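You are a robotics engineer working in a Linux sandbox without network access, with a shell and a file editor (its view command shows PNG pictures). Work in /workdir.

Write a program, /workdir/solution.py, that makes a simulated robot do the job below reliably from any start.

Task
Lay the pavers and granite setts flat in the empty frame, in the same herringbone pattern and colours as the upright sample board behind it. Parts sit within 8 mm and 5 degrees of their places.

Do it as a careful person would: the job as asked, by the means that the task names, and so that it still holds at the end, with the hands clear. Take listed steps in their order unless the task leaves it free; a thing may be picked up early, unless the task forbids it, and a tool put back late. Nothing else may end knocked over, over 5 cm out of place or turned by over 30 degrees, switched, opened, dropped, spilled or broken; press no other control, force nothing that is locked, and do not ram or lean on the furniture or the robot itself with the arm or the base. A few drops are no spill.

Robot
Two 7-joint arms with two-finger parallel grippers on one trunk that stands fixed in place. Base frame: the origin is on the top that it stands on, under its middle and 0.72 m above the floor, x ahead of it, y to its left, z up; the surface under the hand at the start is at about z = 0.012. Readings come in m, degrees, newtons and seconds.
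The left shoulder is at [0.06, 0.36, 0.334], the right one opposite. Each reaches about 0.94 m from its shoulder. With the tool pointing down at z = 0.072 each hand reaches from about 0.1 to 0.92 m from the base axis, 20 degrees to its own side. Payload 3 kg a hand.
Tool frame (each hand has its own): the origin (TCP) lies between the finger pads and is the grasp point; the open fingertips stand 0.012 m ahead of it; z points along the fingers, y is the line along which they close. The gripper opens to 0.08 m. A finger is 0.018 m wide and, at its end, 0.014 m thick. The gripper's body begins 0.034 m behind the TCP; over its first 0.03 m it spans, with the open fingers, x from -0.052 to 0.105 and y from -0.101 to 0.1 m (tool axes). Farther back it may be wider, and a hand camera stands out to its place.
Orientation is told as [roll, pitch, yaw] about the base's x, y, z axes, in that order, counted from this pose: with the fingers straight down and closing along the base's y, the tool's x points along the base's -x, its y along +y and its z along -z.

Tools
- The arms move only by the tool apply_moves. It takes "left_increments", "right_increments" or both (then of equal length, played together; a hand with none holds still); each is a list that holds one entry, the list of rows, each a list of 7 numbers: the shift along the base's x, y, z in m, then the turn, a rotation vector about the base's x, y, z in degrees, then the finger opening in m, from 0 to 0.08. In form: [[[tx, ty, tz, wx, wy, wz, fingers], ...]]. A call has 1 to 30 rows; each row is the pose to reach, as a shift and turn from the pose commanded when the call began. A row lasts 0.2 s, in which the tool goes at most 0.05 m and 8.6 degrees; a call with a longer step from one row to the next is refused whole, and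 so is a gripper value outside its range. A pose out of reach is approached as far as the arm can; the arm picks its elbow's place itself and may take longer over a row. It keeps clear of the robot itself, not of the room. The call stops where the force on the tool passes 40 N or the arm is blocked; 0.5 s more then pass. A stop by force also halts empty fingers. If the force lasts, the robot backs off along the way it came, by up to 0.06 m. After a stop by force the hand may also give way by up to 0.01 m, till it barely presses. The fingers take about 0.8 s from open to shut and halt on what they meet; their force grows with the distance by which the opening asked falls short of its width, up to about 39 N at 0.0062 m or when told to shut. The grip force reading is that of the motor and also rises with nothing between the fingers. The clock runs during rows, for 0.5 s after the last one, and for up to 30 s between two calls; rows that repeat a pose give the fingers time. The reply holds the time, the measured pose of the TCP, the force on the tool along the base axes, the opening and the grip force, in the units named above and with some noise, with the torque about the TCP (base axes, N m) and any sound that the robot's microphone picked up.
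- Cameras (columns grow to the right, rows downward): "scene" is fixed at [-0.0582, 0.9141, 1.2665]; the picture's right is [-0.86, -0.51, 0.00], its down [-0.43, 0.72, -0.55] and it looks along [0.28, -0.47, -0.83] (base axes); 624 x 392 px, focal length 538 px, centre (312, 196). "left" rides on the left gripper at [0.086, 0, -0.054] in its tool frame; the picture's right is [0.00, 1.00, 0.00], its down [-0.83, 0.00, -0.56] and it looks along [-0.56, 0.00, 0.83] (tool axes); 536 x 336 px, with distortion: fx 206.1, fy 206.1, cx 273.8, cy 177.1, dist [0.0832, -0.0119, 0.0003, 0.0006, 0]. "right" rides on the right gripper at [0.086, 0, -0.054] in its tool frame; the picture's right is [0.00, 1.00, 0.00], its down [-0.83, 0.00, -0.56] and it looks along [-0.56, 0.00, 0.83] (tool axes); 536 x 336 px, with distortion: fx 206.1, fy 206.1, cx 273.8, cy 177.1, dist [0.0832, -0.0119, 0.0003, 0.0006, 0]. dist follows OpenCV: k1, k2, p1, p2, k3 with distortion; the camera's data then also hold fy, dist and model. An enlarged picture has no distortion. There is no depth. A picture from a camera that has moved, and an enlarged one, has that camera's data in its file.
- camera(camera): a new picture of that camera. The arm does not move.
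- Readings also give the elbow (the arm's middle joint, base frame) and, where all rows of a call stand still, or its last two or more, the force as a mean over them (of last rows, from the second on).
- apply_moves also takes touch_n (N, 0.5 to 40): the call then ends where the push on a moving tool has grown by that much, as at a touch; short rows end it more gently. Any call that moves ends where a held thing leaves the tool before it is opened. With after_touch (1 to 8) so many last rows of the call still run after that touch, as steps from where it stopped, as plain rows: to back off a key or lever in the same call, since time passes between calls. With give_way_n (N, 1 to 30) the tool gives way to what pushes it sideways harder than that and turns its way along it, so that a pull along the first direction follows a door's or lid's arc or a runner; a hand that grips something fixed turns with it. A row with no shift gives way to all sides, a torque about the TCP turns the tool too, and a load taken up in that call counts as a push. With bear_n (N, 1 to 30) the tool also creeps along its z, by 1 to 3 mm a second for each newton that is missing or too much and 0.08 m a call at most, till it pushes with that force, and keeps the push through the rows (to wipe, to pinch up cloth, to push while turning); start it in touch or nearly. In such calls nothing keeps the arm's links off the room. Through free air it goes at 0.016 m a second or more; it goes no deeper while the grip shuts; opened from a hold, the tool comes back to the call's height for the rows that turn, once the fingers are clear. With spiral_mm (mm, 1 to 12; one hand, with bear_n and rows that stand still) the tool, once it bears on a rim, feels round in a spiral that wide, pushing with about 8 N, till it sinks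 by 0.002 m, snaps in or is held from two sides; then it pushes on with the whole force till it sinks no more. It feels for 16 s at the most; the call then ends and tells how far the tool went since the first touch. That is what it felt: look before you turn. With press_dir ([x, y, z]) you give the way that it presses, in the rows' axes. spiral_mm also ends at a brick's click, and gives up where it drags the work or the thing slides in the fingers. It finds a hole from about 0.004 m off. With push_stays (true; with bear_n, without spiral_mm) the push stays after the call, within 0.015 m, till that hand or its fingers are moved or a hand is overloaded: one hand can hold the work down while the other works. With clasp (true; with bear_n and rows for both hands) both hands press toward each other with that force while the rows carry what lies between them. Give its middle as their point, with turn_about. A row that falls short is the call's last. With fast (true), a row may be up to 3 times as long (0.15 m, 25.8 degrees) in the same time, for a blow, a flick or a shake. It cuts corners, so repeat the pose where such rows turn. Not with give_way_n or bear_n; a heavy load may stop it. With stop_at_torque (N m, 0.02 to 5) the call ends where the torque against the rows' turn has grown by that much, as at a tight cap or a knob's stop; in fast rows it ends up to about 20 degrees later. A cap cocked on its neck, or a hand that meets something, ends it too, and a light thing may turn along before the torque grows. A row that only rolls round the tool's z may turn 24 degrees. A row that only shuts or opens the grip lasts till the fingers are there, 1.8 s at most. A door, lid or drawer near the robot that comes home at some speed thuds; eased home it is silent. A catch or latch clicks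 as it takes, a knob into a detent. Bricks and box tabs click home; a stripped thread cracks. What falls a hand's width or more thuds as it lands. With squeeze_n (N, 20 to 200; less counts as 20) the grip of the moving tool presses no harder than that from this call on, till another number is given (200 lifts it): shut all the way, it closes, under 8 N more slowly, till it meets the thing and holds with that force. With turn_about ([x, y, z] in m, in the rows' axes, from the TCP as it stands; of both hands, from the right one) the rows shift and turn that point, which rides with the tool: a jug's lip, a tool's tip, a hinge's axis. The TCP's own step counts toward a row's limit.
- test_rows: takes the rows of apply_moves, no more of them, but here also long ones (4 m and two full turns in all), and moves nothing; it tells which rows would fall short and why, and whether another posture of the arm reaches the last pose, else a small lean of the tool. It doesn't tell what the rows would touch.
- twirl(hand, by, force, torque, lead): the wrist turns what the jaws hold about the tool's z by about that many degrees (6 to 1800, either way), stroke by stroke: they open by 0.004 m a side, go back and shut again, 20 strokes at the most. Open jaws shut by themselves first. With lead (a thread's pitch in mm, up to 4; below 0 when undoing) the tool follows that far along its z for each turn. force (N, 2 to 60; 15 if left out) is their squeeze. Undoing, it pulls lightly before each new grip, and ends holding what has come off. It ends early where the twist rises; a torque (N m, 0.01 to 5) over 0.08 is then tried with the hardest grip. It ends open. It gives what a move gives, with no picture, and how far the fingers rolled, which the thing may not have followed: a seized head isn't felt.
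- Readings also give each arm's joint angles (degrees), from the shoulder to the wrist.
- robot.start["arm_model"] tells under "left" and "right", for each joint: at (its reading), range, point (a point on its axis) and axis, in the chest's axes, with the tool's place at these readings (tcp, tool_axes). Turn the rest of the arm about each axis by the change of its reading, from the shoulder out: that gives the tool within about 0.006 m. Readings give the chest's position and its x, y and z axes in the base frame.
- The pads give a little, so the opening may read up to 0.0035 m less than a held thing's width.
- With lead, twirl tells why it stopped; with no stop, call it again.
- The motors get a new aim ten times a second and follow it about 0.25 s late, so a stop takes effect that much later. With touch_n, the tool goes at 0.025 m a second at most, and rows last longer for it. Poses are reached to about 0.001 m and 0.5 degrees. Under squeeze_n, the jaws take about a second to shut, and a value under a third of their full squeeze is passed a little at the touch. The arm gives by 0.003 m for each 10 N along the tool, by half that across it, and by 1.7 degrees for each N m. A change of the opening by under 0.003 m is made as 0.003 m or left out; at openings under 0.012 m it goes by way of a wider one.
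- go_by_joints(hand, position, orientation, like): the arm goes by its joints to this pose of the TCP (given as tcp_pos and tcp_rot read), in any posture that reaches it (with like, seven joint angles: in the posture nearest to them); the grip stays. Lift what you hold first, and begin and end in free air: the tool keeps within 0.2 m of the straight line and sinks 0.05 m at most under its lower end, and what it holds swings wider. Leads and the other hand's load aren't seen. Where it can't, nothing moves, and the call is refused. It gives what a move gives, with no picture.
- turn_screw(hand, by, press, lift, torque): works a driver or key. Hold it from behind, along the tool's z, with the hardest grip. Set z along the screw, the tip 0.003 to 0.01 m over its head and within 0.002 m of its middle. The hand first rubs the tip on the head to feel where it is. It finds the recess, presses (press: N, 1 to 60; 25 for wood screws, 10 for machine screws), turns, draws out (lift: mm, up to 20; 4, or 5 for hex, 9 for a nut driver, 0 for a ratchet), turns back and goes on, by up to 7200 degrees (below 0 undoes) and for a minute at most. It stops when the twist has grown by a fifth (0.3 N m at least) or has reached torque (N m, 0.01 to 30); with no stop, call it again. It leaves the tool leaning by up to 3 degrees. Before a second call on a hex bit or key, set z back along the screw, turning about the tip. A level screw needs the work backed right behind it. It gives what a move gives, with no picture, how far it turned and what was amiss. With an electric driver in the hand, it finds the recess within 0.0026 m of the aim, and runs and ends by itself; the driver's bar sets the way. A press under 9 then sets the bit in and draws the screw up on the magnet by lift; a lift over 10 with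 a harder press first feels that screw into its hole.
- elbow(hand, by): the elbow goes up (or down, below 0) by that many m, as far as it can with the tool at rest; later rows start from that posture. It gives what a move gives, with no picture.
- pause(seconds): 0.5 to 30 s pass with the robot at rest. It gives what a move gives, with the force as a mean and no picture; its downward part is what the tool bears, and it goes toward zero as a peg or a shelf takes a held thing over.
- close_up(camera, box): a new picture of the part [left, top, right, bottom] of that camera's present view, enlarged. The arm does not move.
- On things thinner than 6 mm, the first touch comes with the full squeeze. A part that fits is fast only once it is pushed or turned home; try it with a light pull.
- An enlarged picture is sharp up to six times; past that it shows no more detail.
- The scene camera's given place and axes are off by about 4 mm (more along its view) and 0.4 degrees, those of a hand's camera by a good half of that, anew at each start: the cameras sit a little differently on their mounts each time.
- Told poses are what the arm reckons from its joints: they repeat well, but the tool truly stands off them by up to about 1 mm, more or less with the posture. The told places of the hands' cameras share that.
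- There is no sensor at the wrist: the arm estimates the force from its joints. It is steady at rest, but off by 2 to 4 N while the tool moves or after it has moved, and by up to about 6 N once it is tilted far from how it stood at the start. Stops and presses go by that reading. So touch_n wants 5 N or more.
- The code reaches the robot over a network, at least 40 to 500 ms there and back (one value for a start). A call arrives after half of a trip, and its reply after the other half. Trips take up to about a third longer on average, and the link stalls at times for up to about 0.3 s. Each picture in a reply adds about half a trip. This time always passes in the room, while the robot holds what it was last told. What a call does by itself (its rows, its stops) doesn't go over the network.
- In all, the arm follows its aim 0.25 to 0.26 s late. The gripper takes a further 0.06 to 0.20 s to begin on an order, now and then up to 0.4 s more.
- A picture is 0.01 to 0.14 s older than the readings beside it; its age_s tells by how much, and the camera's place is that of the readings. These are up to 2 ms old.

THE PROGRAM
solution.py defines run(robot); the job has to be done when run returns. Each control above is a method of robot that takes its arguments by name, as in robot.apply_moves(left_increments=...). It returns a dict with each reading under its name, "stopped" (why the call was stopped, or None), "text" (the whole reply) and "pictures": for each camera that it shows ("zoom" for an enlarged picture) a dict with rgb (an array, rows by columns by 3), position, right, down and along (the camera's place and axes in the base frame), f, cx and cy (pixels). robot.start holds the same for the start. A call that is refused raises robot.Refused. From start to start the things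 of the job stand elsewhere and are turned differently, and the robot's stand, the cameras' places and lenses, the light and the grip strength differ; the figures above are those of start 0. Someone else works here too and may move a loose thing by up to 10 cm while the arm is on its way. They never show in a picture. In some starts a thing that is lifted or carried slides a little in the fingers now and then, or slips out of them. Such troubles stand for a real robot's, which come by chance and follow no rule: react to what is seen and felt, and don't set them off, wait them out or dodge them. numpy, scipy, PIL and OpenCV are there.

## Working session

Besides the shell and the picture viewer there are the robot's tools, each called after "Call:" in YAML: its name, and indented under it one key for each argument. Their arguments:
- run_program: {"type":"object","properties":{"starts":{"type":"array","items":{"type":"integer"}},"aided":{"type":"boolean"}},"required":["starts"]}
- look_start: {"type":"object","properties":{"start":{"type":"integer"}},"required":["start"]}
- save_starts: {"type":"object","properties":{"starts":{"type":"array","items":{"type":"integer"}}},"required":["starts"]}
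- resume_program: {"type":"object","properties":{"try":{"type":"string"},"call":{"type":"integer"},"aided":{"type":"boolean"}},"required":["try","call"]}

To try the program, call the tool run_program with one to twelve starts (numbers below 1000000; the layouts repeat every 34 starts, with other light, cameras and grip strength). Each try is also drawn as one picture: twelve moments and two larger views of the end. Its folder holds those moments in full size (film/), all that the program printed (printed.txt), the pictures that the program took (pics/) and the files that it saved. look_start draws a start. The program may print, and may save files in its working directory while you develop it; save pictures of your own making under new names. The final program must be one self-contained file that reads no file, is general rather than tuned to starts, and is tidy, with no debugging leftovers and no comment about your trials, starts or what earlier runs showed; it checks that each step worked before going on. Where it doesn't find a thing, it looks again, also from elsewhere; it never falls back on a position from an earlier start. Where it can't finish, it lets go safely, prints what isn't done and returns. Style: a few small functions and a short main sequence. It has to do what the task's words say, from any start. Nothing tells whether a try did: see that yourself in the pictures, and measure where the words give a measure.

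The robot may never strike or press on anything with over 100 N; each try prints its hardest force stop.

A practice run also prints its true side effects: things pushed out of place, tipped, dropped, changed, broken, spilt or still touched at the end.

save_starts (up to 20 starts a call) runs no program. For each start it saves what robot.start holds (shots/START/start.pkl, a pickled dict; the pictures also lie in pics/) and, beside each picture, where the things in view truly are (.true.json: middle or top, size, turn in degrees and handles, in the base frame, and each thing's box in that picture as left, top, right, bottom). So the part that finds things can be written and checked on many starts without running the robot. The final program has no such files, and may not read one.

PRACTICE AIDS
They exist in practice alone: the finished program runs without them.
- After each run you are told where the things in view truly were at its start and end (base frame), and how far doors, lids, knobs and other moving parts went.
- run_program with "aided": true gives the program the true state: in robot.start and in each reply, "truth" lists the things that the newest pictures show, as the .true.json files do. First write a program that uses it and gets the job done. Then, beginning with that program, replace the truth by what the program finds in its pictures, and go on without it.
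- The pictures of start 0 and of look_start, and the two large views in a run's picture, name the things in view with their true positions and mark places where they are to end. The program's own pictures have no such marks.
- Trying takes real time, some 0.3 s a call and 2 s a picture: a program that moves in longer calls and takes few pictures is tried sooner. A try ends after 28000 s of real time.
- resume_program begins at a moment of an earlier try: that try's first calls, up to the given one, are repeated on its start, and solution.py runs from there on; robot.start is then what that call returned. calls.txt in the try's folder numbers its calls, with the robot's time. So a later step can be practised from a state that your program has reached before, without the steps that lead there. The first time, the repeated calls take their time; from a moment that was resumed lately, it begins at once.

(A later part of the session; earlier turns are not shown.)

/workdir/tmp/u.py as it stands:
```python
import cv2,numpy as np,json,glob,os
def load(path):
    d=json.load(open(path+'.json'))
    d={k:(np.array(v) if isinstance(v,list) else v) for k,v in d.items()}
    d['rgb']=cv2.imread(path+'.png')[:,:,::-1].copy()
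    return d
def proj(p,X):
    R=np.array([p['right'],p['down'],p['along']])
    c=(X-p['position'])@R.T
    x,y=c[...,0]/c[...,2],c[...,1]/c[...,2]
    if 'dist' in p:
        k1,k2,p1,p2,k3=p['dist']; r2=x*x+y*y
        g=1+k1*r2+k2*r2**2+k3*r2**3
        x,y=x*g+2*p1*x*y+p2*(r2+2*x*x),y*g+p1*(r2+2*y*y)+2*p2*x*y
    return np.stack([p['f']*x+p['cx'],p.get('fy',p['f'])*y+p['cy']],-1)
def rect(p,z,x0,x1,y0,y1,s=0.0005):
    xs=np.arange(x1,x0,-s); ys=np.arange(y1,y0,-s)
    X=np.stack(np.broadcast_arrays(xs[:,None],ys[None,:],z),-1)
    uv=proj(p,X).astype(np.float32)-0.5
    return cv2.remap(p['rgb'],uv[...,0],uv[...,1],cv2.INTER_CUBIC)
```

View /workdir/tmp/m1.png

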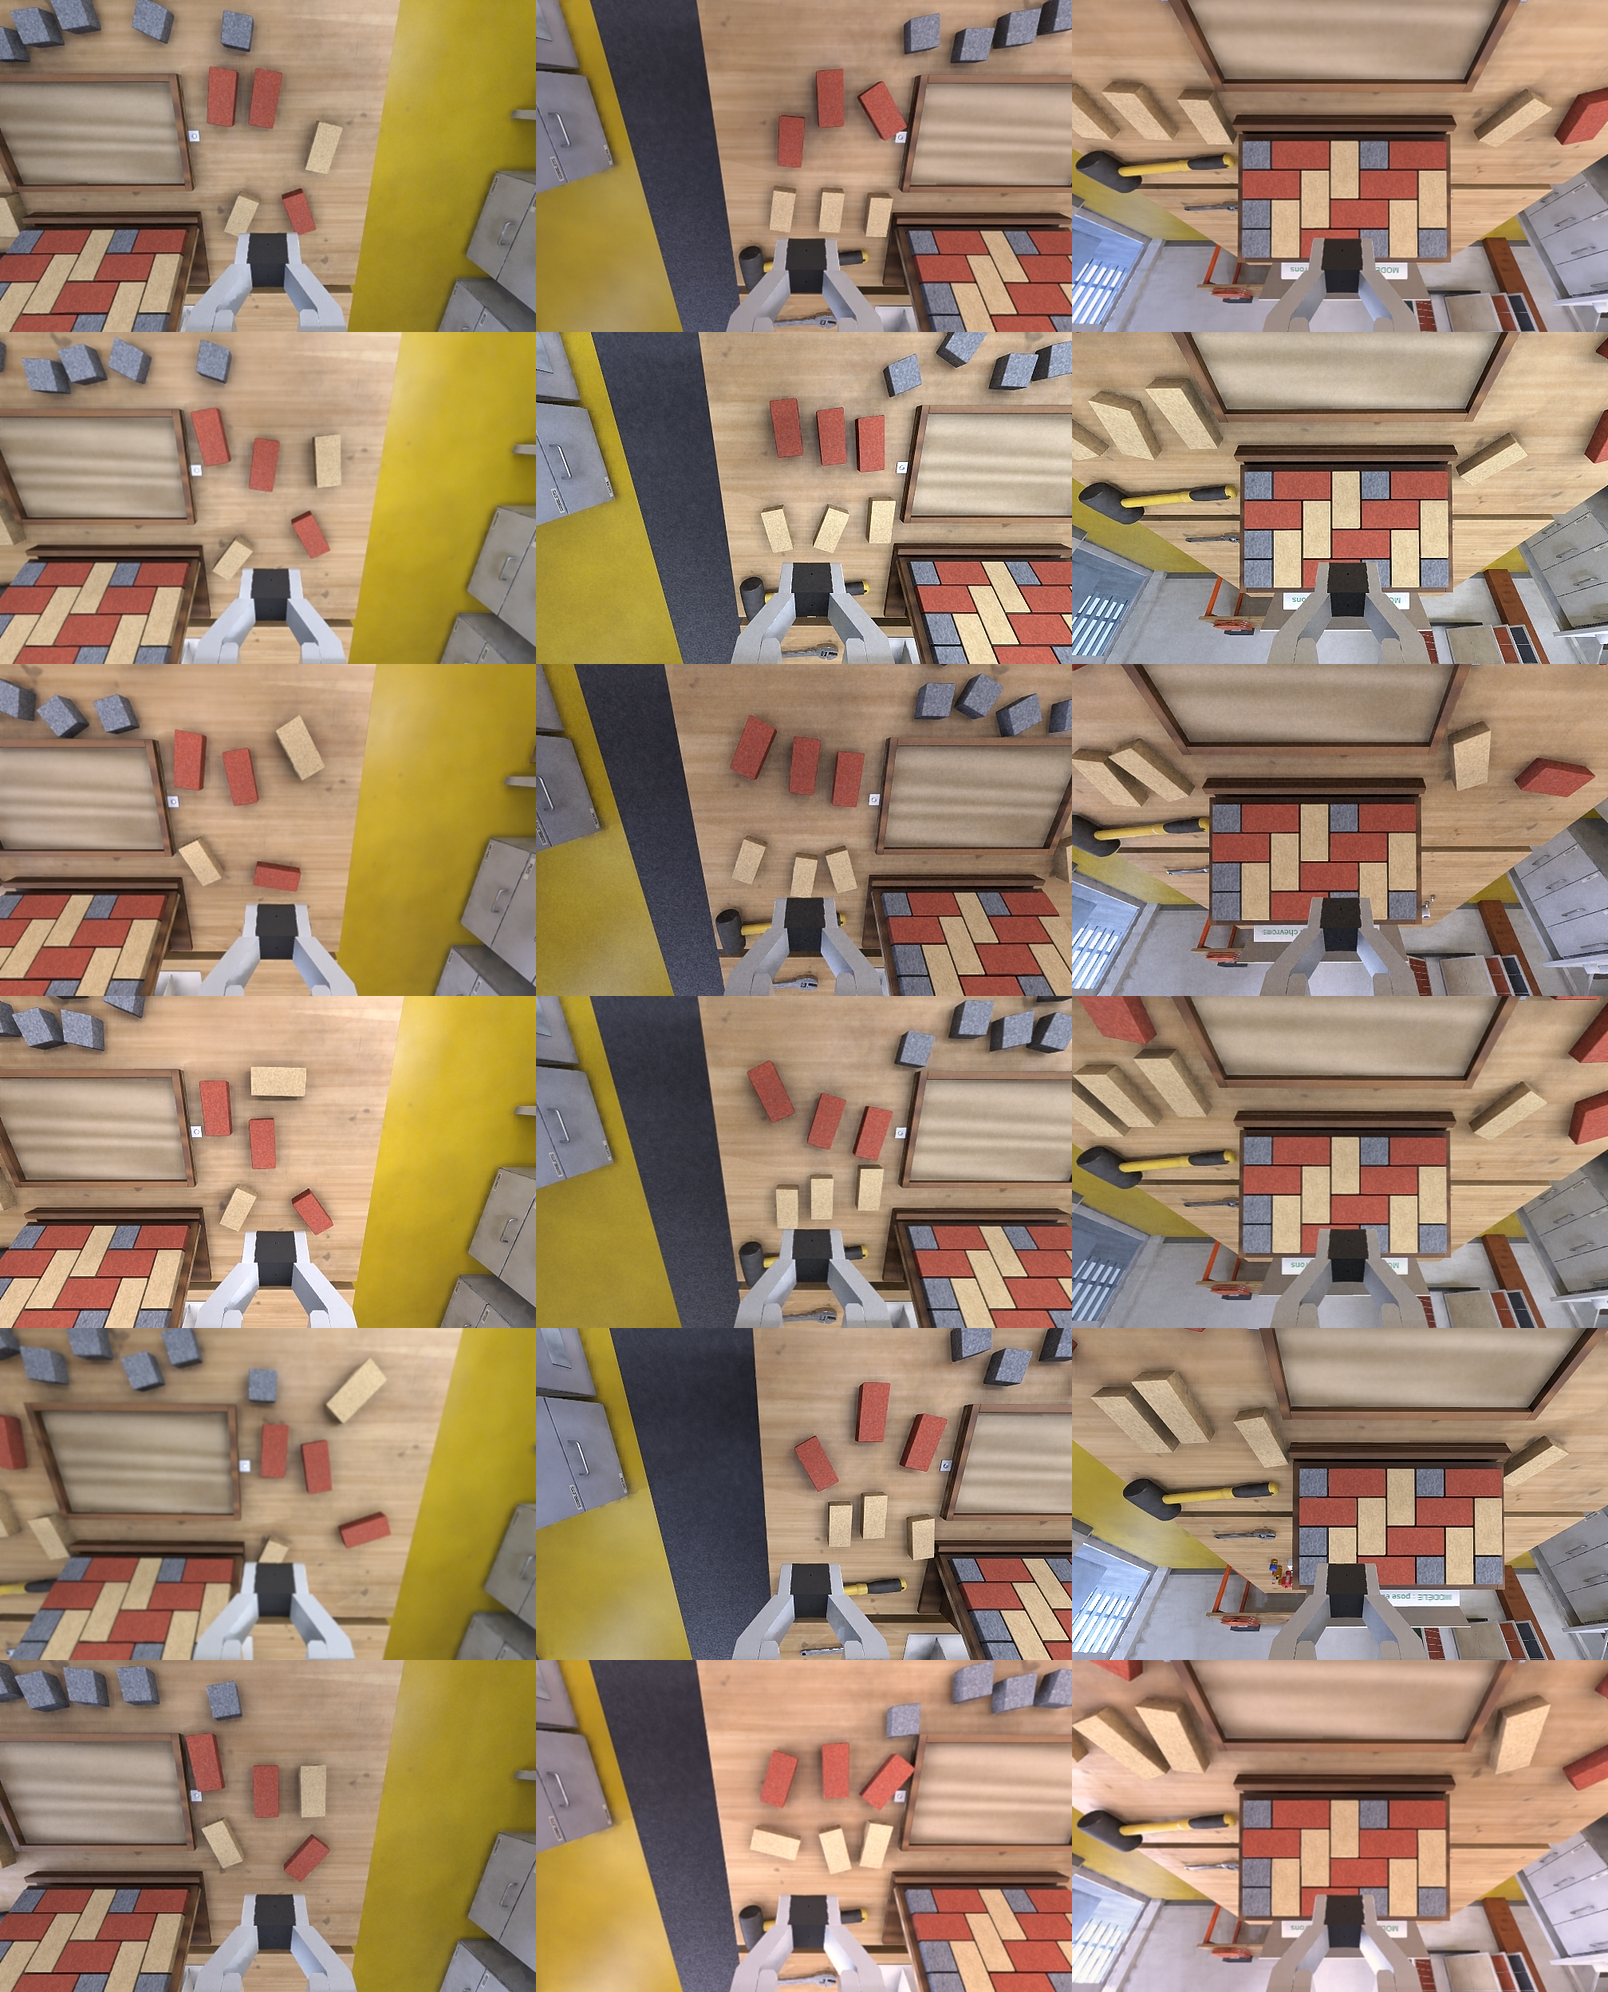

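```bash
cd /workdir
cat > tmp/a.py <<'E'
from u import *
rows=[]
for s in [3,5,8,10]:
    f=sorted(glob.glob(f'runs/004_start{s}/pics/*zoom.png'))
    r=[]
    for i in (0,1,5):
        im=cv2.imread(f[i])[:,:,::-1].astype(np.float32)
        L=np.log(cv2.GaussianBlur(im,(0,0),1)+4)
        g=2*L[...,1]-L[...,0]-L[...,2]; u=L[...,0]-L[...,2]
        m=(u>0.25)&(u<0.7)&(abs(g)<0.2)
        g0=np.median(g[m]);print(s,i,g0,np.median(u[m]))
        r.append(cv2.applyColorMap(np.clip(128+(g-g0)*400,0,255).astype(np.uint8),cv2.COLORMAP_TURBO))
    rows.append(np.hstack(r))
cv2.imwrite('tmp/m1.png',np.vstack(rows))
E
python3 tmp/a.py
```

```text
3 0 0.028911114 0.34232092
3 1 0.04068041 0.32372522
3 5 0.03710413 0.3661394
5 0 0.018895388 0.4039836
5 1 0.0075588226 0.38665128
5 5 -0.0027318 0.38352966
8 0 0.05150795 0.35673714
8 1 0.014964342 0.33753514
8 5 0.015287399 0.37793636
10 0 0.0066099167 0.3481357
10 1 -0.049988747 0.43537283
10 5 -0.05566001 0.43052697
```

View /workdir/tmp/m1.png

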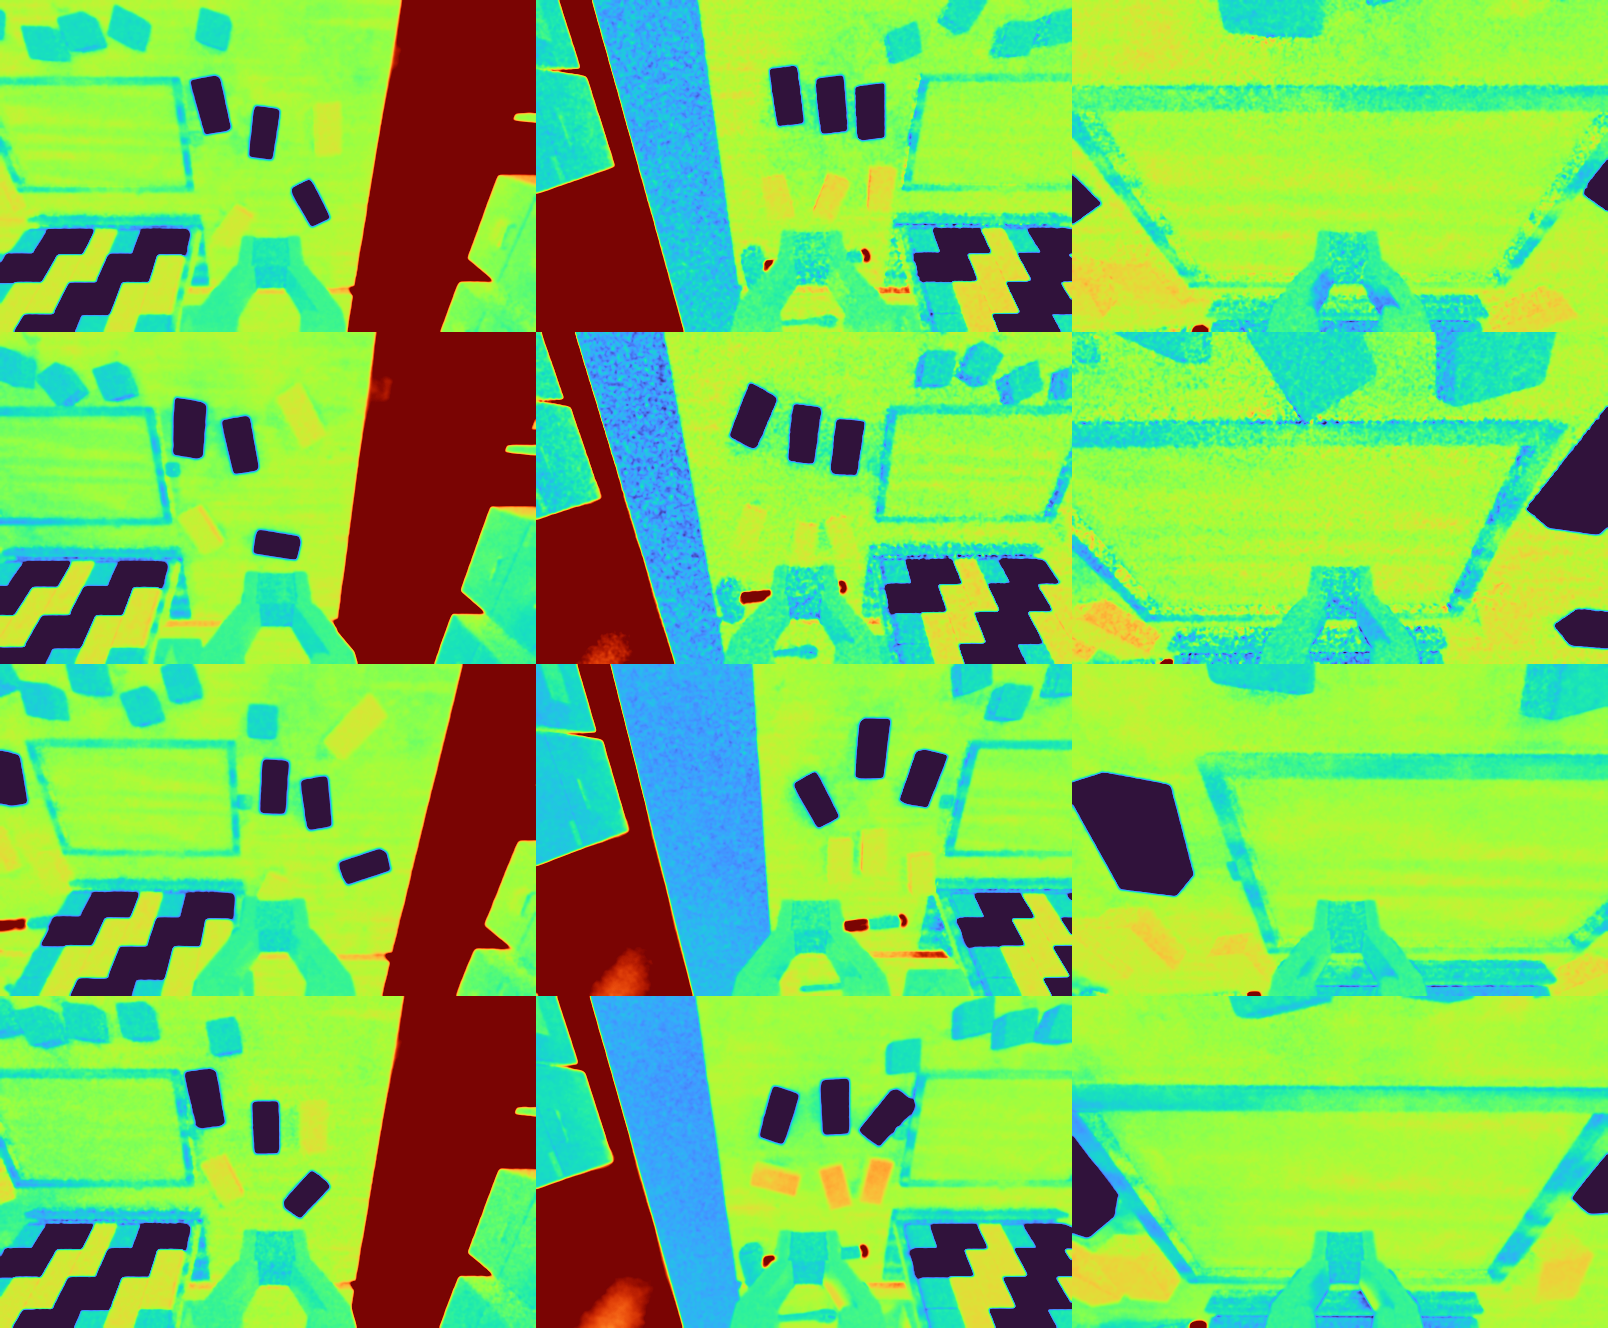

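```bash
cd /workdir; python3 -c "
import cv2,numpy as np,glob
rows=[]
for s,o in [(5,0),(8,7),(10,0)]:
    f=sorted(glob.glob(f'runs/004_start{s}/pics/*zoom.png'))
    rows.append(np.hstack([cv2.imread(f[i+o]) for i in (4,6,8)]))
cv2.imwrite('tmp/m1.png',np.vstack(rows))
"
```

```text
(no output)
```

View /workdir/tmp/m1.png

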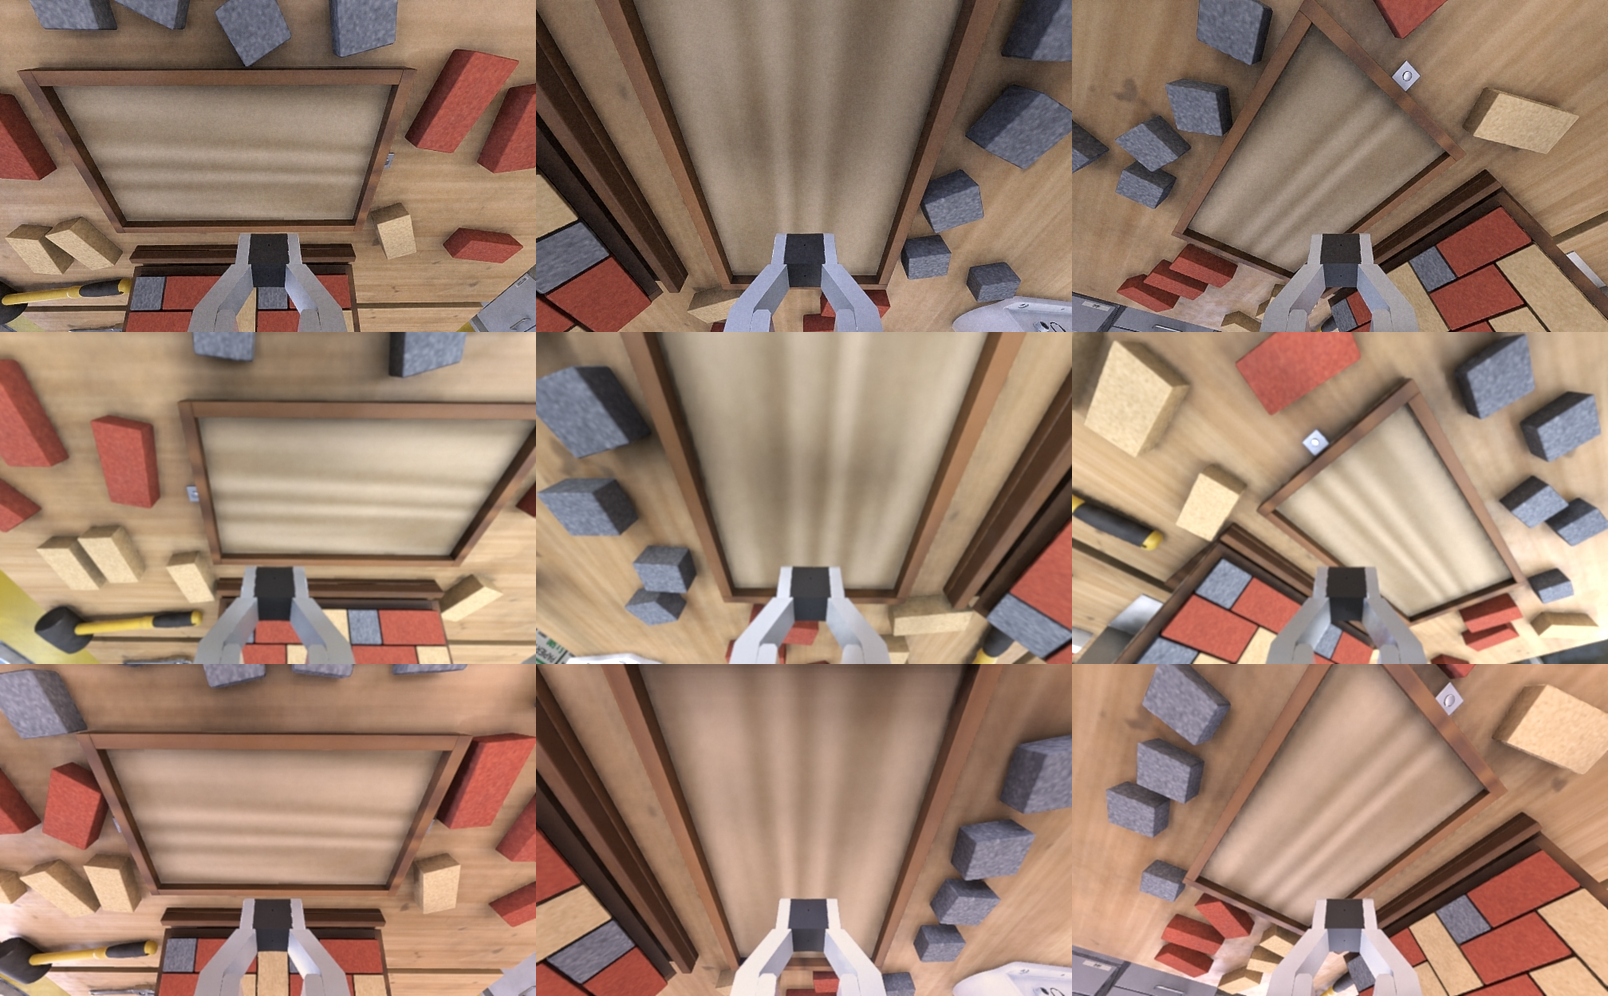

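```bash
cd /workdir; cat > tmp/vis.py <<'E'
import cv2
import numpy as np
from scipy.optimize import least_squares
from scipy.spatial.transform import Rotation

PAVER, SETT, THICK = (0.102, 0.05), (0.05, 0.05), 0.03
SIZE = {"red": PAVER, "beige": PAVER, "grey": SETT}
INNER, RIM, RIM_Z, BED_Z = (0.208, 0.364), 0.014, 0.022, 0.012


def turn(yaw):
    return Rotation.from_euler("z", yaw, degrees=True).as_matrix()


class View:
    def __init__(self, picture, mount):
        self.mount = mount
        self.axes = np.array([picture[k] for k in ("right", "down", "along")], float)
        self.place = np.array(picture["position"], float)
        f = picture["f"]
        self.lens = np.array([[f, 0, picture["cx"] - 0.5], [0, f, picture["cy"] - 0.5], [0, 0, 1]])
        r, g, b = np.log(picture["rgb"].astype(np.float32) + 8).transpose(2, 0, 1)
        img = np.dstack([(r + g + b) / 3, r - b, 2 * g - r - b])
        wood = (img[..., 1] > 0.2) & (img[..., 1] < 0.7) & (abs(img[..., 2]) < 0.2)
        self.img = img - np.median(img[wood], axis=0)

    def matrix(self, mount=None):
        mount = self.mount if mount is None else mount
        fix = Rotation.from_rotvec(mount[3:]).as_matrix()
        return self.lens @ fix @ np.c_[self.axes, -self.axes @ self.place - mount[:3]]

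    def eye(self):
        return self.place + self.axes.T @ self.mount[:3]

    def project(self, points, mount=None):
        m = self.matrix(mount)
        p = points @ m[:, :3].T + m[:, 3]
        return p[..., :2] / np.maximum(p[..., 2:], 1e-3)

    def sample(self, uv):
        flat = uv.reshape(-1, uv.shape[-2], 2).astype(np.float32)
        out = cv2.remap(self.img, flat, None, cv2.INTER_LINEAR, borderValue=(np.nan,) * 3)
        return out.reshape(*uv.shape[:-1], 3)


def rectangles(view, centre, reach, z, sizes, step=0.002):
    """score maps"""
    n = int(reach / step)
    found = []
    piece = int(0.022 / step) | 1
    for yaw in range(-45, 45, 5):
        axes = turn(yaw)
        grid = np.c_[axes[:, 0] * step, axes[:, 1] * step, np.r_[centre, z] - axes @ [n * step, n * step, 0]]
        h = view.matrix() @ np.r_[grid, [[0, 0, 1]]]
        plan = cv2.warpPerspective(view.img, h, (2 * n + 1, 2 * n + 1), flags=cv2.WARP_INVERSE_MAP | cv2.INTER_LINEAR, borderMode=cv2.BORDER_REPLICATE)
        box, diff = np.ones(piece, np.float32) / piece, np.float32([-0.5, -0.5, 0, 0.5, 0.5])
        edge = [np.log(np.minimum(np.sqrt(cv2.sepFilter2D(plan, -1, *k) ** 2 @ np.float32([1, 1, 2])), 0.35) + 0.02) for k in ((diff, box), (box, diff))]
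        for size in sizes:
            for a, b, extra in {(*size, 0), (*size[::-1], 90 * (size[0] != size[1]))}:
                total, count = 0, 0
                for axis, (across, along) in enumerate(((a, b), (b, a))):
                    k = round(along / 0.025)
                    for t in ((np.arange(k) + 0.5) / k - 0.5) * along:
                        for side in (-0.5, 0.5):
                            d = np.round(np.array([side * across, t]) / step).astype(int)
                            total = total + np.roll(edge[axis], -d, (1 - axis, axis))
                            count += 1
                score = np.exp(total / count) - 0.02
                peaks = (score == cv2.dilate(score, np.ones((9, 9)))) & (score > 0.07)
                for row, col in np.argwhere(peaks):
                    found.append((float(score[row, col]), size, grid @ [col, row, 1], yaw + extra))
    return sorted(found, key=lambda f: -f[0])


def face(view, size, pos, yaw, share=0.8):
    t = np.linspace(-share / 2, share / 2, 12)
    pts = np.stack(np.broadcast_arrays(t[:, None] * size[0], t * size[1], 0), -1)
    c = view.sample(view.project(pos + pts @ turn(yaw).T))
    blocks = c.reshape(4, 3, 4, 3, 3).mean((1, 3)).reshape(-1, 3)
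    return np.median(blocks, 0), np.ptp(blocks, axis=0)
E
cat > tmp/a.py <<'E'
from u import *
from vis import *
import time,pickle
def truth(s):
    return json.load(open(f'shots/{s}/pics/000_scene.true.json'))['things']
out=[]
for s in range(12):
    f=sorted(glob.glob(f'runs/004_start{s}/pics/*zoom.png'))
    T=truth(s)
    for i,c in ((0,(0.4,0.35)),(1,(0.4,-0.3)),(2,(0.4,0.05)),(4,(0.4,0.05))):
        v=View(load(f[i][:-4]),np.zeros(6))
        t0=time.time();R=rectangles(v,c,0.4,0.03,[PAVER,SETT]);dt=time.time()-t0
        for sc,size,pos,yaw in R:
            col,spread=face(v,size,pos,yaw)
            if np.isnan(col).any(): continue
            best=min(T,key=lambda t:np.hypot(*(pos[:2]-t['centre'][:2])))
            d=np.hypot(*(pos[:2]-best['centre'][:2]))
            out.append((s,i,sc,size[0],*pos[:2],yaw,*col,*spread,d,'rbg'.index(best['name'][0]),(yaw-best['yaw']+45)%90-45,best['size'][0]))
    print(s,dt,len(R))
np.save('tmp/det.npy',np.array(out))
E
python3 tmp/a.py; cat > tmp/b.py <<'E'
import numpy as np
np.set_printoptions(precision=2,suppress=True,linewidth=150)
D=np.load('tmp/det.npy')
good=(D[:,13]<0.006)&(abs(D[:,15])<4)&(D[:,3]==D[:,16])
for k in range(3):
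    G=D[good&(D[:,14]==k)]
    print('rbg'[k],len(G));print(np.percentile(G[:,[2,7,8,9,10,11,12]],[0,2,50,98,100],axis=0))
E
python3 tmp/b.py
```

```text
0 0.1356043815612793 18971
1 0.14023494720458984 19788
2 0.1524064540863037 21345
3 0.15881085395812988 25181
4 0.15640020370483398 20528
5 0.15764307975769043 23137
6 0.13248920440673828 16278
7 0.16322565078735352 22466
8 0.1608877182006836 20661
9 0.15301012992858887 19903
10 0.17254853248596191 19898
11 0.15464472770690918 17359
r 469
[[ 0.08 -0.48  0.31 -0.53  0.02  0.06  0.01]
 [ 0.31 -0.4   0.34 -0.52  0.03  0.06  0.02]
 [ 0.35 -0.27  0.38 -0.5   0.06  0.08  0.03]
 [ 0.35 -0.19  0.41 -0.48  0.13  0.12  0.07]
 [ 0.35 -0.16  0.43 -0.46  0.81  0.44  0.5 ]]
b 175
[[ 0.09 -0.02 -0.15  0.01  0.02  0.01  0.01]
 [ 0.12  0.12 -0.11  0.03  0.02  0.01  0.01]
 [ 0.29  0.23 -0.06  0.04  0.06  0.02  0.01]
 [ 0.35  0.31 -0.04  0.07  0.38  0.12  0.05]
 [ 0.35  0.36 -0.03  0.11  1.02  0.32  0.13]]
g 240
[[ 0.2  -0.16 -0.54 -0.14  0.04  0.01  0.01]
 [ 0.28 -0.15 -0.53 -0.13  0.04  0.01  0.01]
 [ 0.35 -0.06 -0.5  -0.12  0.06  0.02  0.01]
 [ 0.35  0.05 -0.48 -0.1   0.11  0.04  0.03]
 [ 0.35  0.06 -0.47 -0.1   0.26  0.09  0.04]]
```

```bash
cd /workdir; python3 - <<'E'
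s=open('tmp/vis.py').read()
a=s.index('def rectangles');b=s.index('def face')
s=s[:a]+'''def looks_like(kind, colour):
    light, warm, green = np.moveaxis(colour, -1, 0)
    if kind == "red":
        return (green < -0.3) & (warm > 0.15)
    if kind == "grey":
        return (warm < -0.33) & (green < -0.04) & (abs(light + 0.05) < 0.45)
    if kind == "beige":
        return (light > -0.1) & (abs(warm + 0.05) < 0.15) & (abs(green - 0.07) < 0.08)
    return abs(warm) < 0.3


def rectangles(view, centre, reach, z, sizes, step=0.002):
    n = int(reach / step)
    box = np.ones(int(0.022 / step) | 1, np.float32)
    box, diff = box / len(box), np.float32([-0.5, -0.5, 0, 0.5, 0.5])
    found = []
    for yaw in range(-45, 45, 5):
        axes = turn(yaw)
        grid = np.c_[axes[:, :2] * step, np.r_[centre, z] - axes @ [n * step, n * step, 0]]
        plan = cv2.warpPerspective(view.img, view.matrix() @ np.r_[grid, [[0, 0, 1]]], (2 * n + 1,) * 2,
                                   flags=cv2.WARP_INVERSE_MAP | cv2.INTER_LINEAR, borderMode=cv2.BORDER_REPLICATE)
        steps = [np.sqrt(cv2.sepFilter2D(plan, -1, *k) ** 2 @ np.float32([1, 1, 2])) for k in ((diff, box), (box, diff))]
        edge = [np.log((s + 0.005) / (s + 0.15)) for s in steps]
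        smooth = cv2.blur(plan, (3, 3))
        for kind, size in sizes.items():
            tint = looks_like(kind, smooth).astype(np.float32)
            for a, b, extra in {(*size, 0), (*size[::-1], 90 * (size[0] != size[1]))}:
                pieces = []
                for axis, (across, along) in enumerate(((a, b), (b, a))):
                    k = round(along / 0.025)
                    for t in ((np.arange(k) + 0.5) / k - 0.5) * along:
                        for side in (-0.5, 0.5):
                            shift = np.round(np.array([side * across, t]) / step).astype(int)
                            pieces.append(np.roll(edge[axis], -shift, (1 - axis, axis)))
                cover = cv2.blur(tint, (int((a - 0.006) / step) | 1, int((b - 0.006) / step) | 1))
                score = np.exp(sum(pieces) / len(pieces)) * cover ** 2
                for row, col in np.argwhere((score == cv2.dilate(score, np.ones((9, 9)))) & (score > 0.3)):
                    found.append((float(score[row, col]), kind, grid @ [col, row, 1], yaw + extra))
    best = []
    for f in sorted(found, key=lambda f: -f[0]):
        if all(np.linalg.norm(f[2] - b[2]) > 0.045 for b in best):
            best.append(f)
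    return best


'''+s[b:]
open('tmp/vis.py','w').write(s)
E
cat > tmp/a.py <<'E'
from u import *
from vis import *
import time,pickle
def truth(s):
    return json.load(open(f'shots/{s}/pics/000_scene.true.json'))['things']
out=[];ims=[]
for s in range(12):
    f=sorted(glob.glob(f'runs/004_start{s}/pics/*zoom.png'))
    T=truth(s)
    for i,c in ((0,(0.4,0.35)),(1,(0.4,-0.3)),(2,(0.4,0.05)),(4,(0.4,0.05))):
        p=load(f[i][:-4]);v=View(p,np.zeros(6))
        t0=time.time();R=rectangles(v,c,0.4,0.03,SIZE);dt=time.time()-t0
        im=p['rgb'][:,:,::-1].copy()
        for sc,kind,pos,yaw in R:
            size=SIZE[kind]
            col,spread=face(v,size,pos,yaw,1)
            if np.isnan(col).any(): continue
            col,spread=face(v,size,pos,yaw)
            best=min(T,key=lambda t:np.hypot(*(pos[:2]-t['centre'][:2])))
            d=np.hypot(*(pos[:2]-best['centre'][:2]))
            out.append((s,i,sc,'rbg'.index(kind[0]),*pos[:2],yaw,*col,*spread,d,'rbg'.index(best['name'][0]),(yaw-best['yaw']+45)%90-45,best['size'][0]))
            uv=v.project(pos+np.array([[1,1,0],[1,-1,0],[-1,-1,0],[-1,1,0]])*[*size,0]/2@turn(yaw).T)
            cv2.polylines(im,[uv.round().astype(int)],True,(0,255,0) if d<0.008 else (255,0,255),1)
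            cv2.putText(im,f'{kind[0]}{sc*100:.0f}',uv.mean(0).astype(int)-[12,-4],0,0.4,(0,0,0),1)
        if s in (5,8,10) and i<3: ims.append(im)
print(dt)
cv2.imwrite('tmp/m1.png',np.vstack([np.hstack(ims[i:i+3]) for i in (0,3,6)]))
D=np.array(out)
np.set_printoptions(precision=2,suppress=True,linewidth=150)
good=(D[:,13]<0.008)&(abs(D[:,15])<6)&(D[:,3]==D[:,14])
for k in range(3):
    G=D[good&(D[:,3]==k)];B=D[~good&(D[:,3]==k)&(D[:,4]<0.66)]
    print('rbg'[k],len(G),np.percentile(G[:,2],[0,2,10,50,100]),len(B),np.sort(B[:,2])[::-1][:30])
E
python3 tmp/a.py
```

```text
0.20250415802001953
r 130 [0.73 0.74 0.76 0.79 0.85] 43 [0.67 0.63 0.58 0.57 0.55 0.53 0.52 0.51 0.5  0.49 0.48 0.48 0.47 0.47 0.47 0.47 0.47 0.46 0.46 0.45 0.45 0.45 0.45 0.43 0.43 0.43 0.43 0.42 0.42
 0.42]
b 134 [0.49 0.52 0.6  0.71 0.85] 282 [0.7  0.6  0.56 0.55 0.54 0.51 0.5  0.44 0.43 0.43 0.42 0.42 0.42 0.42 0.42 0.42 0.42 0.4  0.39 0.39 0.39 0.39 0.39 0.39 0.38 0.38 0.38 0.38 0.38
 0.38]
g 97 [0.67 0.73 0.74 0.78 0.84] 70 [0.79 0.78 0.77 0.77 0.77 0.77 0.76 0.76 0.76 0.75 0.75 0.74 0.7  0.68 0.64 0.6  0.55 0.53 0.53 0.53 0.5  0.47 0.46 0.46 0.46 0.44 0.43 0.42 0.42
 0.42]
```

View /workdir/tmp/m1.png

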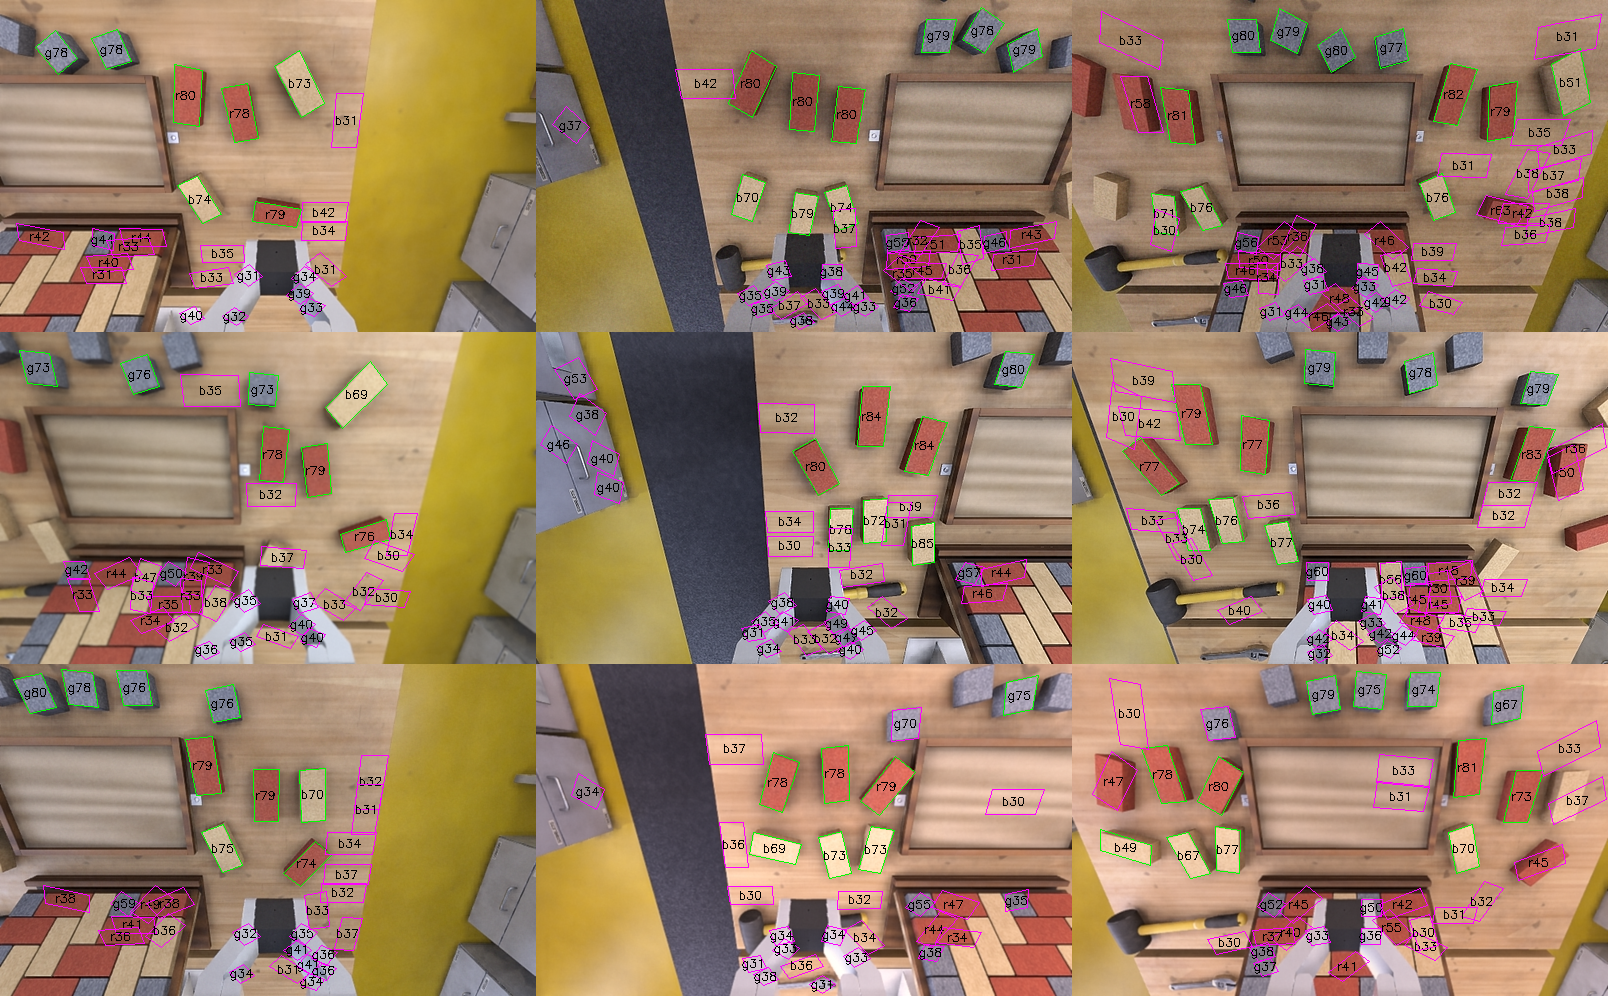

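```bash
cd /workdir; cat >> tmp/vis.py <<'E'


def outline(size, z, sign=0, piece=0.025):
    """rows: start(3), end(3), sign; inside is on the left"""
    corners = np.array([[1, 1], [-1, 1], [-1, -1], [1, -1], [1, 1]]) * size / 2
    rows = []
    for a, b in zip(corners, corners[1:]):
        length = np.linalg.norm(b - a)
        t = np.linspace(0.004 / length, 1 - 0.004 / length, round(length / piece) + 1)
        rows += [[*(a + (b - a) * p), z, *(a + (b - a) * q), z, sign] for p, q in zip(t, t[1:])]
    return np.array(rows)


def placed(pose, points):
    return pose[:3] + points @ Rotation.from_euler("xyz", pose[3:], degrees=True).as_matrix().T


def find_edges(view, pose, edges, reach, mount=None):
    a, b = placed(pose, edges[:, :3]), placed(pose, edges[:, 3:6])
    ua, ub = view.project(a), view.project(b)
    normal = (ub - ua) @ [[0, -1], [1, 0]]
    normal /= np.linalg.norm(normal, axis=1, keepdims=True) + 1e-9
    radius = np.clip(reach * view.lens[0, 0] / np.linalg.norm(a - view.eye(), axis=1), 1.5, 12)
    offsets = np.arange(-14, 14.1, 0.5)
    along = ua[:, None] + (ub - ua)[:, None] * np.linspace(0, 1, 16)[:, None]
    profile = view.sample(along[:, :, None] + normal[:, None, None] * offsets[:, None]).mean(1)
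    slope = gaussian_filter1d(profile, 1.6, axis=1, order=1) * 2
    power = np.sqrt(slope ** 2 @ [1, 1, 2])
    power = np.where(slope[..., 0] * edges[:, 6:] < 0, 0, power)
    peak = (power > np.roll(power, 1, 1)) & (power >= np.roll(power, -1, 1))
    rank = np.where(peak & (abs(offsets) < 1.5 * radius[:, None]), power * np.exp(-(offsets / radius[:, None]) ** 2), 0)
    i = np.clip(rank.argmax(1), 1, len(offsets) - 2)
    k = np.arange(len(edges))
    lo, mid, hi = power[k, i - 1], power[k, i], power[k, i + 1]
    ok = (rank[k, i] > 0.015) & ~np.isnan(profile).any((1, 2))
    shift = offsets[i] + 0.25 * (hi - lo) / (2 * mid - hi - lo + 1e-9)
    line = ((ua + ub) / 2 * normal).sum(1) + shift
    return ok, normal, line, mid
E
sed -i 's/^from scipy.optimize/from scipy.ndimage import gaussian_filter1d\nfrom scipy.optimize/' tmp/vis.py
cat > tmp/a.py <<'E'
from u import *
from vis import *
import time,pickle,sys
np.set_printoptions(precision=2,suppress=True,linewidth=170)
def truth(s):
    return json.load(open(f'shots/{s}/pics/000_scene.true.json'))['things']
def fedges(d):
    a,b,w,zr,zb=d
    return np.vstack([outline(np.array([a,b]),zr,-1,0.035),outline(np.array([a,b]),zb,1,0.035),outline(np.array([a+2*w,b+2*w]),zr,-1,0.035)])
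D0=np.array([0.208,0.364,0.014,0.022,0.012])
n1=len(outline(np.array(INNER),0,0,0.035))
def fe(d):
    E=fedges(D0).copy()
    for sl,sc,z in((slice(0,n1),d[:2]/D0[:2],d[3]),(slice(n1,2*n1),d[:2]/D0[:2],d[4]),(slice(2*n1,None),(d[:2]+2*d[2])/(D0[:2]+2*D0[2]),d[3])):
        E[sl,0:2]*=sc;E[sl,3:5]*=sc;E[sl,2]=E[sl,5]=z
    return E
def facing(v,pose,E):
    a,b=placed(pose,E[:,:3]),placed(pose,E[:,3:6]);e=v.eye()-a;t=(b-a)/np.linalg.norm(b-a,axis=1)[:,None]
    return np.cross(t,e)[:,2]/e[:,2]
def free(v,pose,E):
    m=v.project(placed(pose,(E[:,:3]+E[:,3:6])/2))
    return ~((m[:,1]>222)&(abs(m[:,0]-270)<110))
res=[]
for s in range(12):
  f=sorted(glob.glob(f'runs/004_start{s}/pics/*zoom.png'))
  for hand,o in (('R',2),('L',9)):
    mount=np.zeros(6)
    V=[View(load(f[o+i][:-4]),mount) for i in (0,2,3,4,5,6)]
    fr=rectangles(V[0],(0.42,0.05),0.45,0.015,{'bed':(0.203,0.356)})[0]
    P=[np.r_[fr[2][:2],0,0,0,fr[3]]];K=['f']
    for sc,k,p,y in rectangles(V[0],(0.4,0.05),0.42,0.03,SIZE):
        if sc>0.65 and p[0]<0.65 and abs(p[1]-fr[2][1])<0.3: P.append(np.r_[p,0,0,y]);K.append(k)
    P=np.array(P);d=D0.copy();bev=np.zeros(2)
    def edges(j,d,bev): return fe(d) if j==0 else outline(np.array(SIZE[K[j]])-2*bev[0],-bev[1])
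    for reach in (0.006,0.004,0.002,0.002):
        M=[]
        for v in V:
            for j in range(len(P)):
                E=edges(j,d,bev);ok,n,l,pw=find_edges(v,P[j],E,reach);ok&=free(v,P[j],E)
                if j==0: ok&=facing(v,P[j],E)>0.4
                if ok.any():M.append((v,j,ok,n[ok],l[ok]))
        def un(x):
            Q=P.copy();Q[:,[0,1,5]]=x[12:].reshape(-1,3)*[1e-3,1e-3,1]
            return x[:6]*1e-3,np.r_[x[6:10]*1e-3,x[10]*1e-3],np.array([x[11]*1e-3,0]),Q
        def r(x,split=False):
            m,d,bev,Q=un(x);EE=[edges(j,d,bev) for j in range(len(P))]
            W=[placed(Q[j],(E[:,:3]+E[:,3:6])/2) for j,E in enumerate(EE)]
            out=[(v.project(W[j][ok],m)*n).sum(1)-l for v,j,ok,n,l in M]
            return out if split else np.concatenate(out+[x[:3]/30,x[3:6]/50])
        x0=np.r_[mount*1e3,d*1e3,bev[0]*1e3,(P[:,[0,1,5]]*[1e3,1e3,1]).ravel()]
        x=least_squares(r,x0,loss='cauchy',f_scale=0.3*reach/0.002,max_nfev=8).x
        mount[:],d,bev,P=un(x)
    rr=np.concatenate(r(x,True))
    T=truth(s);err=[]
    for p in P[1:]:
        t=min(T,key=lambda t:np.hypot(*(p[:2]-t['centre'][:2])));e=p[:2]-t['centre'][:2]
        if np.hypot(*e)<0.01: err.append(e*1e3)
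    print(s,hand,'m',x[:6],'d',x[6:12],'fr',x[12:15],'err',np.mean(err,0),len(rr),'%.2f'%np.median(abs(rr)),flush=True)
    res.append(x[6:12])
print(np.mean(res,0),np.std(res,0))
E
time python3 tmp/a.py
```

```text
0 R m [-0.87  0.23 -7.4  -0.09 -3.5   7.65] d [209.06 364.72  13.75  25.94  13.28   0.37] fr [424.31 150.3    0.51] err [-0.3  -0.03] 465 0.13
0 L m [-2.49  0.72  2.52  1.66 -3.29  0.58] d [209.16 351.43  13.56  26.36  12.98   0.5 ] fr [424.88 142.3   -0.02] err [-0.12 -0.91] 440 0.09
1 R m [ 0.82 -1.03 -0.57  1.19 -0.25  4.83] d [208.51 364.49  13.77  26.79  13.79   0.42] fr [424.8   50.35   0.17] err [-0.07  0.03] 400 0.10
1 L m [ 1.9   1.64 -0.64  0.72 -3.46 -1.26] d [208.83 364.86  13.78  26.46  13.52   0.4 ] fr [424.92  50.72   0.08] err [-0.16  0.8 ] 424 0.10
2 R m [-0.6   1.23  1.73 -5.25 -0.82  0.88] d [208.79 356.36  13.99  25.94  13.52   0.37] fr [424.4  145.85   0.07] err [-0.41  0.28] 383 0.11
2 L m [ 1.3  -0.17 -0.5   1.23 -1.58 -0.84] d [208.52 364.12  13.85  26.09  13.54   0.36] fr [425.14 150.25   0.1 ] err [0.11 0.54] 454 0.13
3 R m [-0.32  2.58 -0.01  0.93  3.88 -5.67] d [208.11 363.64  13.78  26.69  13.41   0.56] fr [424.79  49.63  -0.42] err [-0.05  0.41] 434 0.08
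3 L m [ 0.85 -0.82 -4.34 -2.94  0.81  1.02] d [208.87 364.51  13.84  26.4   13.74   0.43] fr [424.68  50.51   0.  ] err [-0.45  0.81] 467 0.11
4 R m [-0.52 -0.72  1.18 -1.47 -0.07 -4.69] d [208.27 364.12  13.95  25.74  13.99   0.28] fr [424.66 149.22  -0.14] err [-0.52 -0.34] 399 0.16
4 L m [-2.58  0.92  1.92 -2.92 -3.91 -2.8 ] d [207.84 355.17  13.98  26.6   14.18   0.35] fr [426.34 146.12   0.09] err [0.93 0.7 ] 431 0.17
5 R m [ 1.5   0.34 -1.91  1.51 -2.66 -4.9 ] d [208.42 364.71  13.79  26.69  13.47   0.4 ] fr [424.68  -0.62  -0.08] err [-0.6  -0.45] 462 0.11
5 L m [-2.12 -0.92  0.53 -2.41 -1.75  2.09] d [209.16 357.17  13.74  26.19  13.35   0.31] fr [425.21  -4.14   0.13] err [ 0.08 -0.18] 417 0.11
6 R m [-0.45  1.92  0.65 -1.05 -0.61  2.9 ] d [207.65 362.86  13.99  26.2   14.45   0.21] fr [425.41 -50.52   0.24] err [ 0.72 -0.42] 391 0.17
6 L m [ 0.85 -1.21 -1.17  3.21  2.12 -1.19] d [208.59 363.59  13.84  26.27  13.47   0.47] fr [423.28 -49.92   0.07] err [-1.68  0.31] 391 0.12
7 R m [-2.36  0.64 -2.35  0.63 -5.41  2.47] d [208.31 364.21  13.78  26.45  13.48   0.47] fr [424.68  50.24   0.13] err [-0.44  0.3 ] 450 0.11
7 L m [-0.31  0.89  0.9   1.01  4.51 -2.04] d [209.14 364.92  13.78  26.16  12.97   0.51] fr [425.39  49.36  -0.19] err [ 0.15 -0.46] 451 0.09
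8 R m [-1.44  0.04 -1.    1.13 -4.66  3.04] d [208.64 365.18  13.84  26.65  13.45   0.41] fr [425.07 150.71   0.14] err [-0.21  0.89] 339 0.08
8 L m [ 0.55  1.75  0.63 -5.04  8.16  0.72] d [207.55 363.28  13.96  26.5   14.6    0.38] fr [426.37 148.78  -0.4 ] err [ 1.22 -0.46] 380 0.17
9 R m [-0.9   3.23  2.54  0.66 -0.87  5.74] d [208.35 350.45  13.74  26.62  13.42   0.47] fr [423.92  43.21   0.08] err [-1.25  0.26] 378 0.08
9 L m [-1.53  0.71 -8.95  0.41 -5.9  -3.42] d [208.47 364.36  13.82  26.72  14.07   0.3 ] fr [425.71  50.38   0.37] err [0.53 0.08] 449 0.12
10 R m [-0.28 -0.03 -2.56  0.97 -1.32  1.6 ] d [207.85 363.73  13.89  26.65  13.85   0.39] fr [425.19  50.03  -0.03] err [0.22 0.14] 466 0.11
10 L m [-1.07  0.93  1.26  0.   -0.2   1.37] d [208.27 363.83  13.85  26.48  13.43   0.44] fr [425.54  49.22   0.18] err [ 0.39 -0.82] 476 0.09
11 R m [ 3.27  0.21 -4.55 -2.98  2.51 -1.54] d [208.51 364.48  13.79  26.23  13.96   0.22] fr [424.85  49.78  -0.21] err [-0.3   0.18] 425 0.17
11 L m [ 0.7   1.47  3.72 -0.13  2.79 -1.5 ] d [208.2  350.65  13.79  27.    13.79   0.51] fr [426.13  43.33  -0.1 ] err [1.2  0.59] 433 0.09
[208.46 361.53  13.83  26.41  13.65   0.4 ] [0.45 4.85 0.1  0.3  0.4  0.09]
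real	1m2.589s
user	1m41.936s
sys	0m0.592s
```

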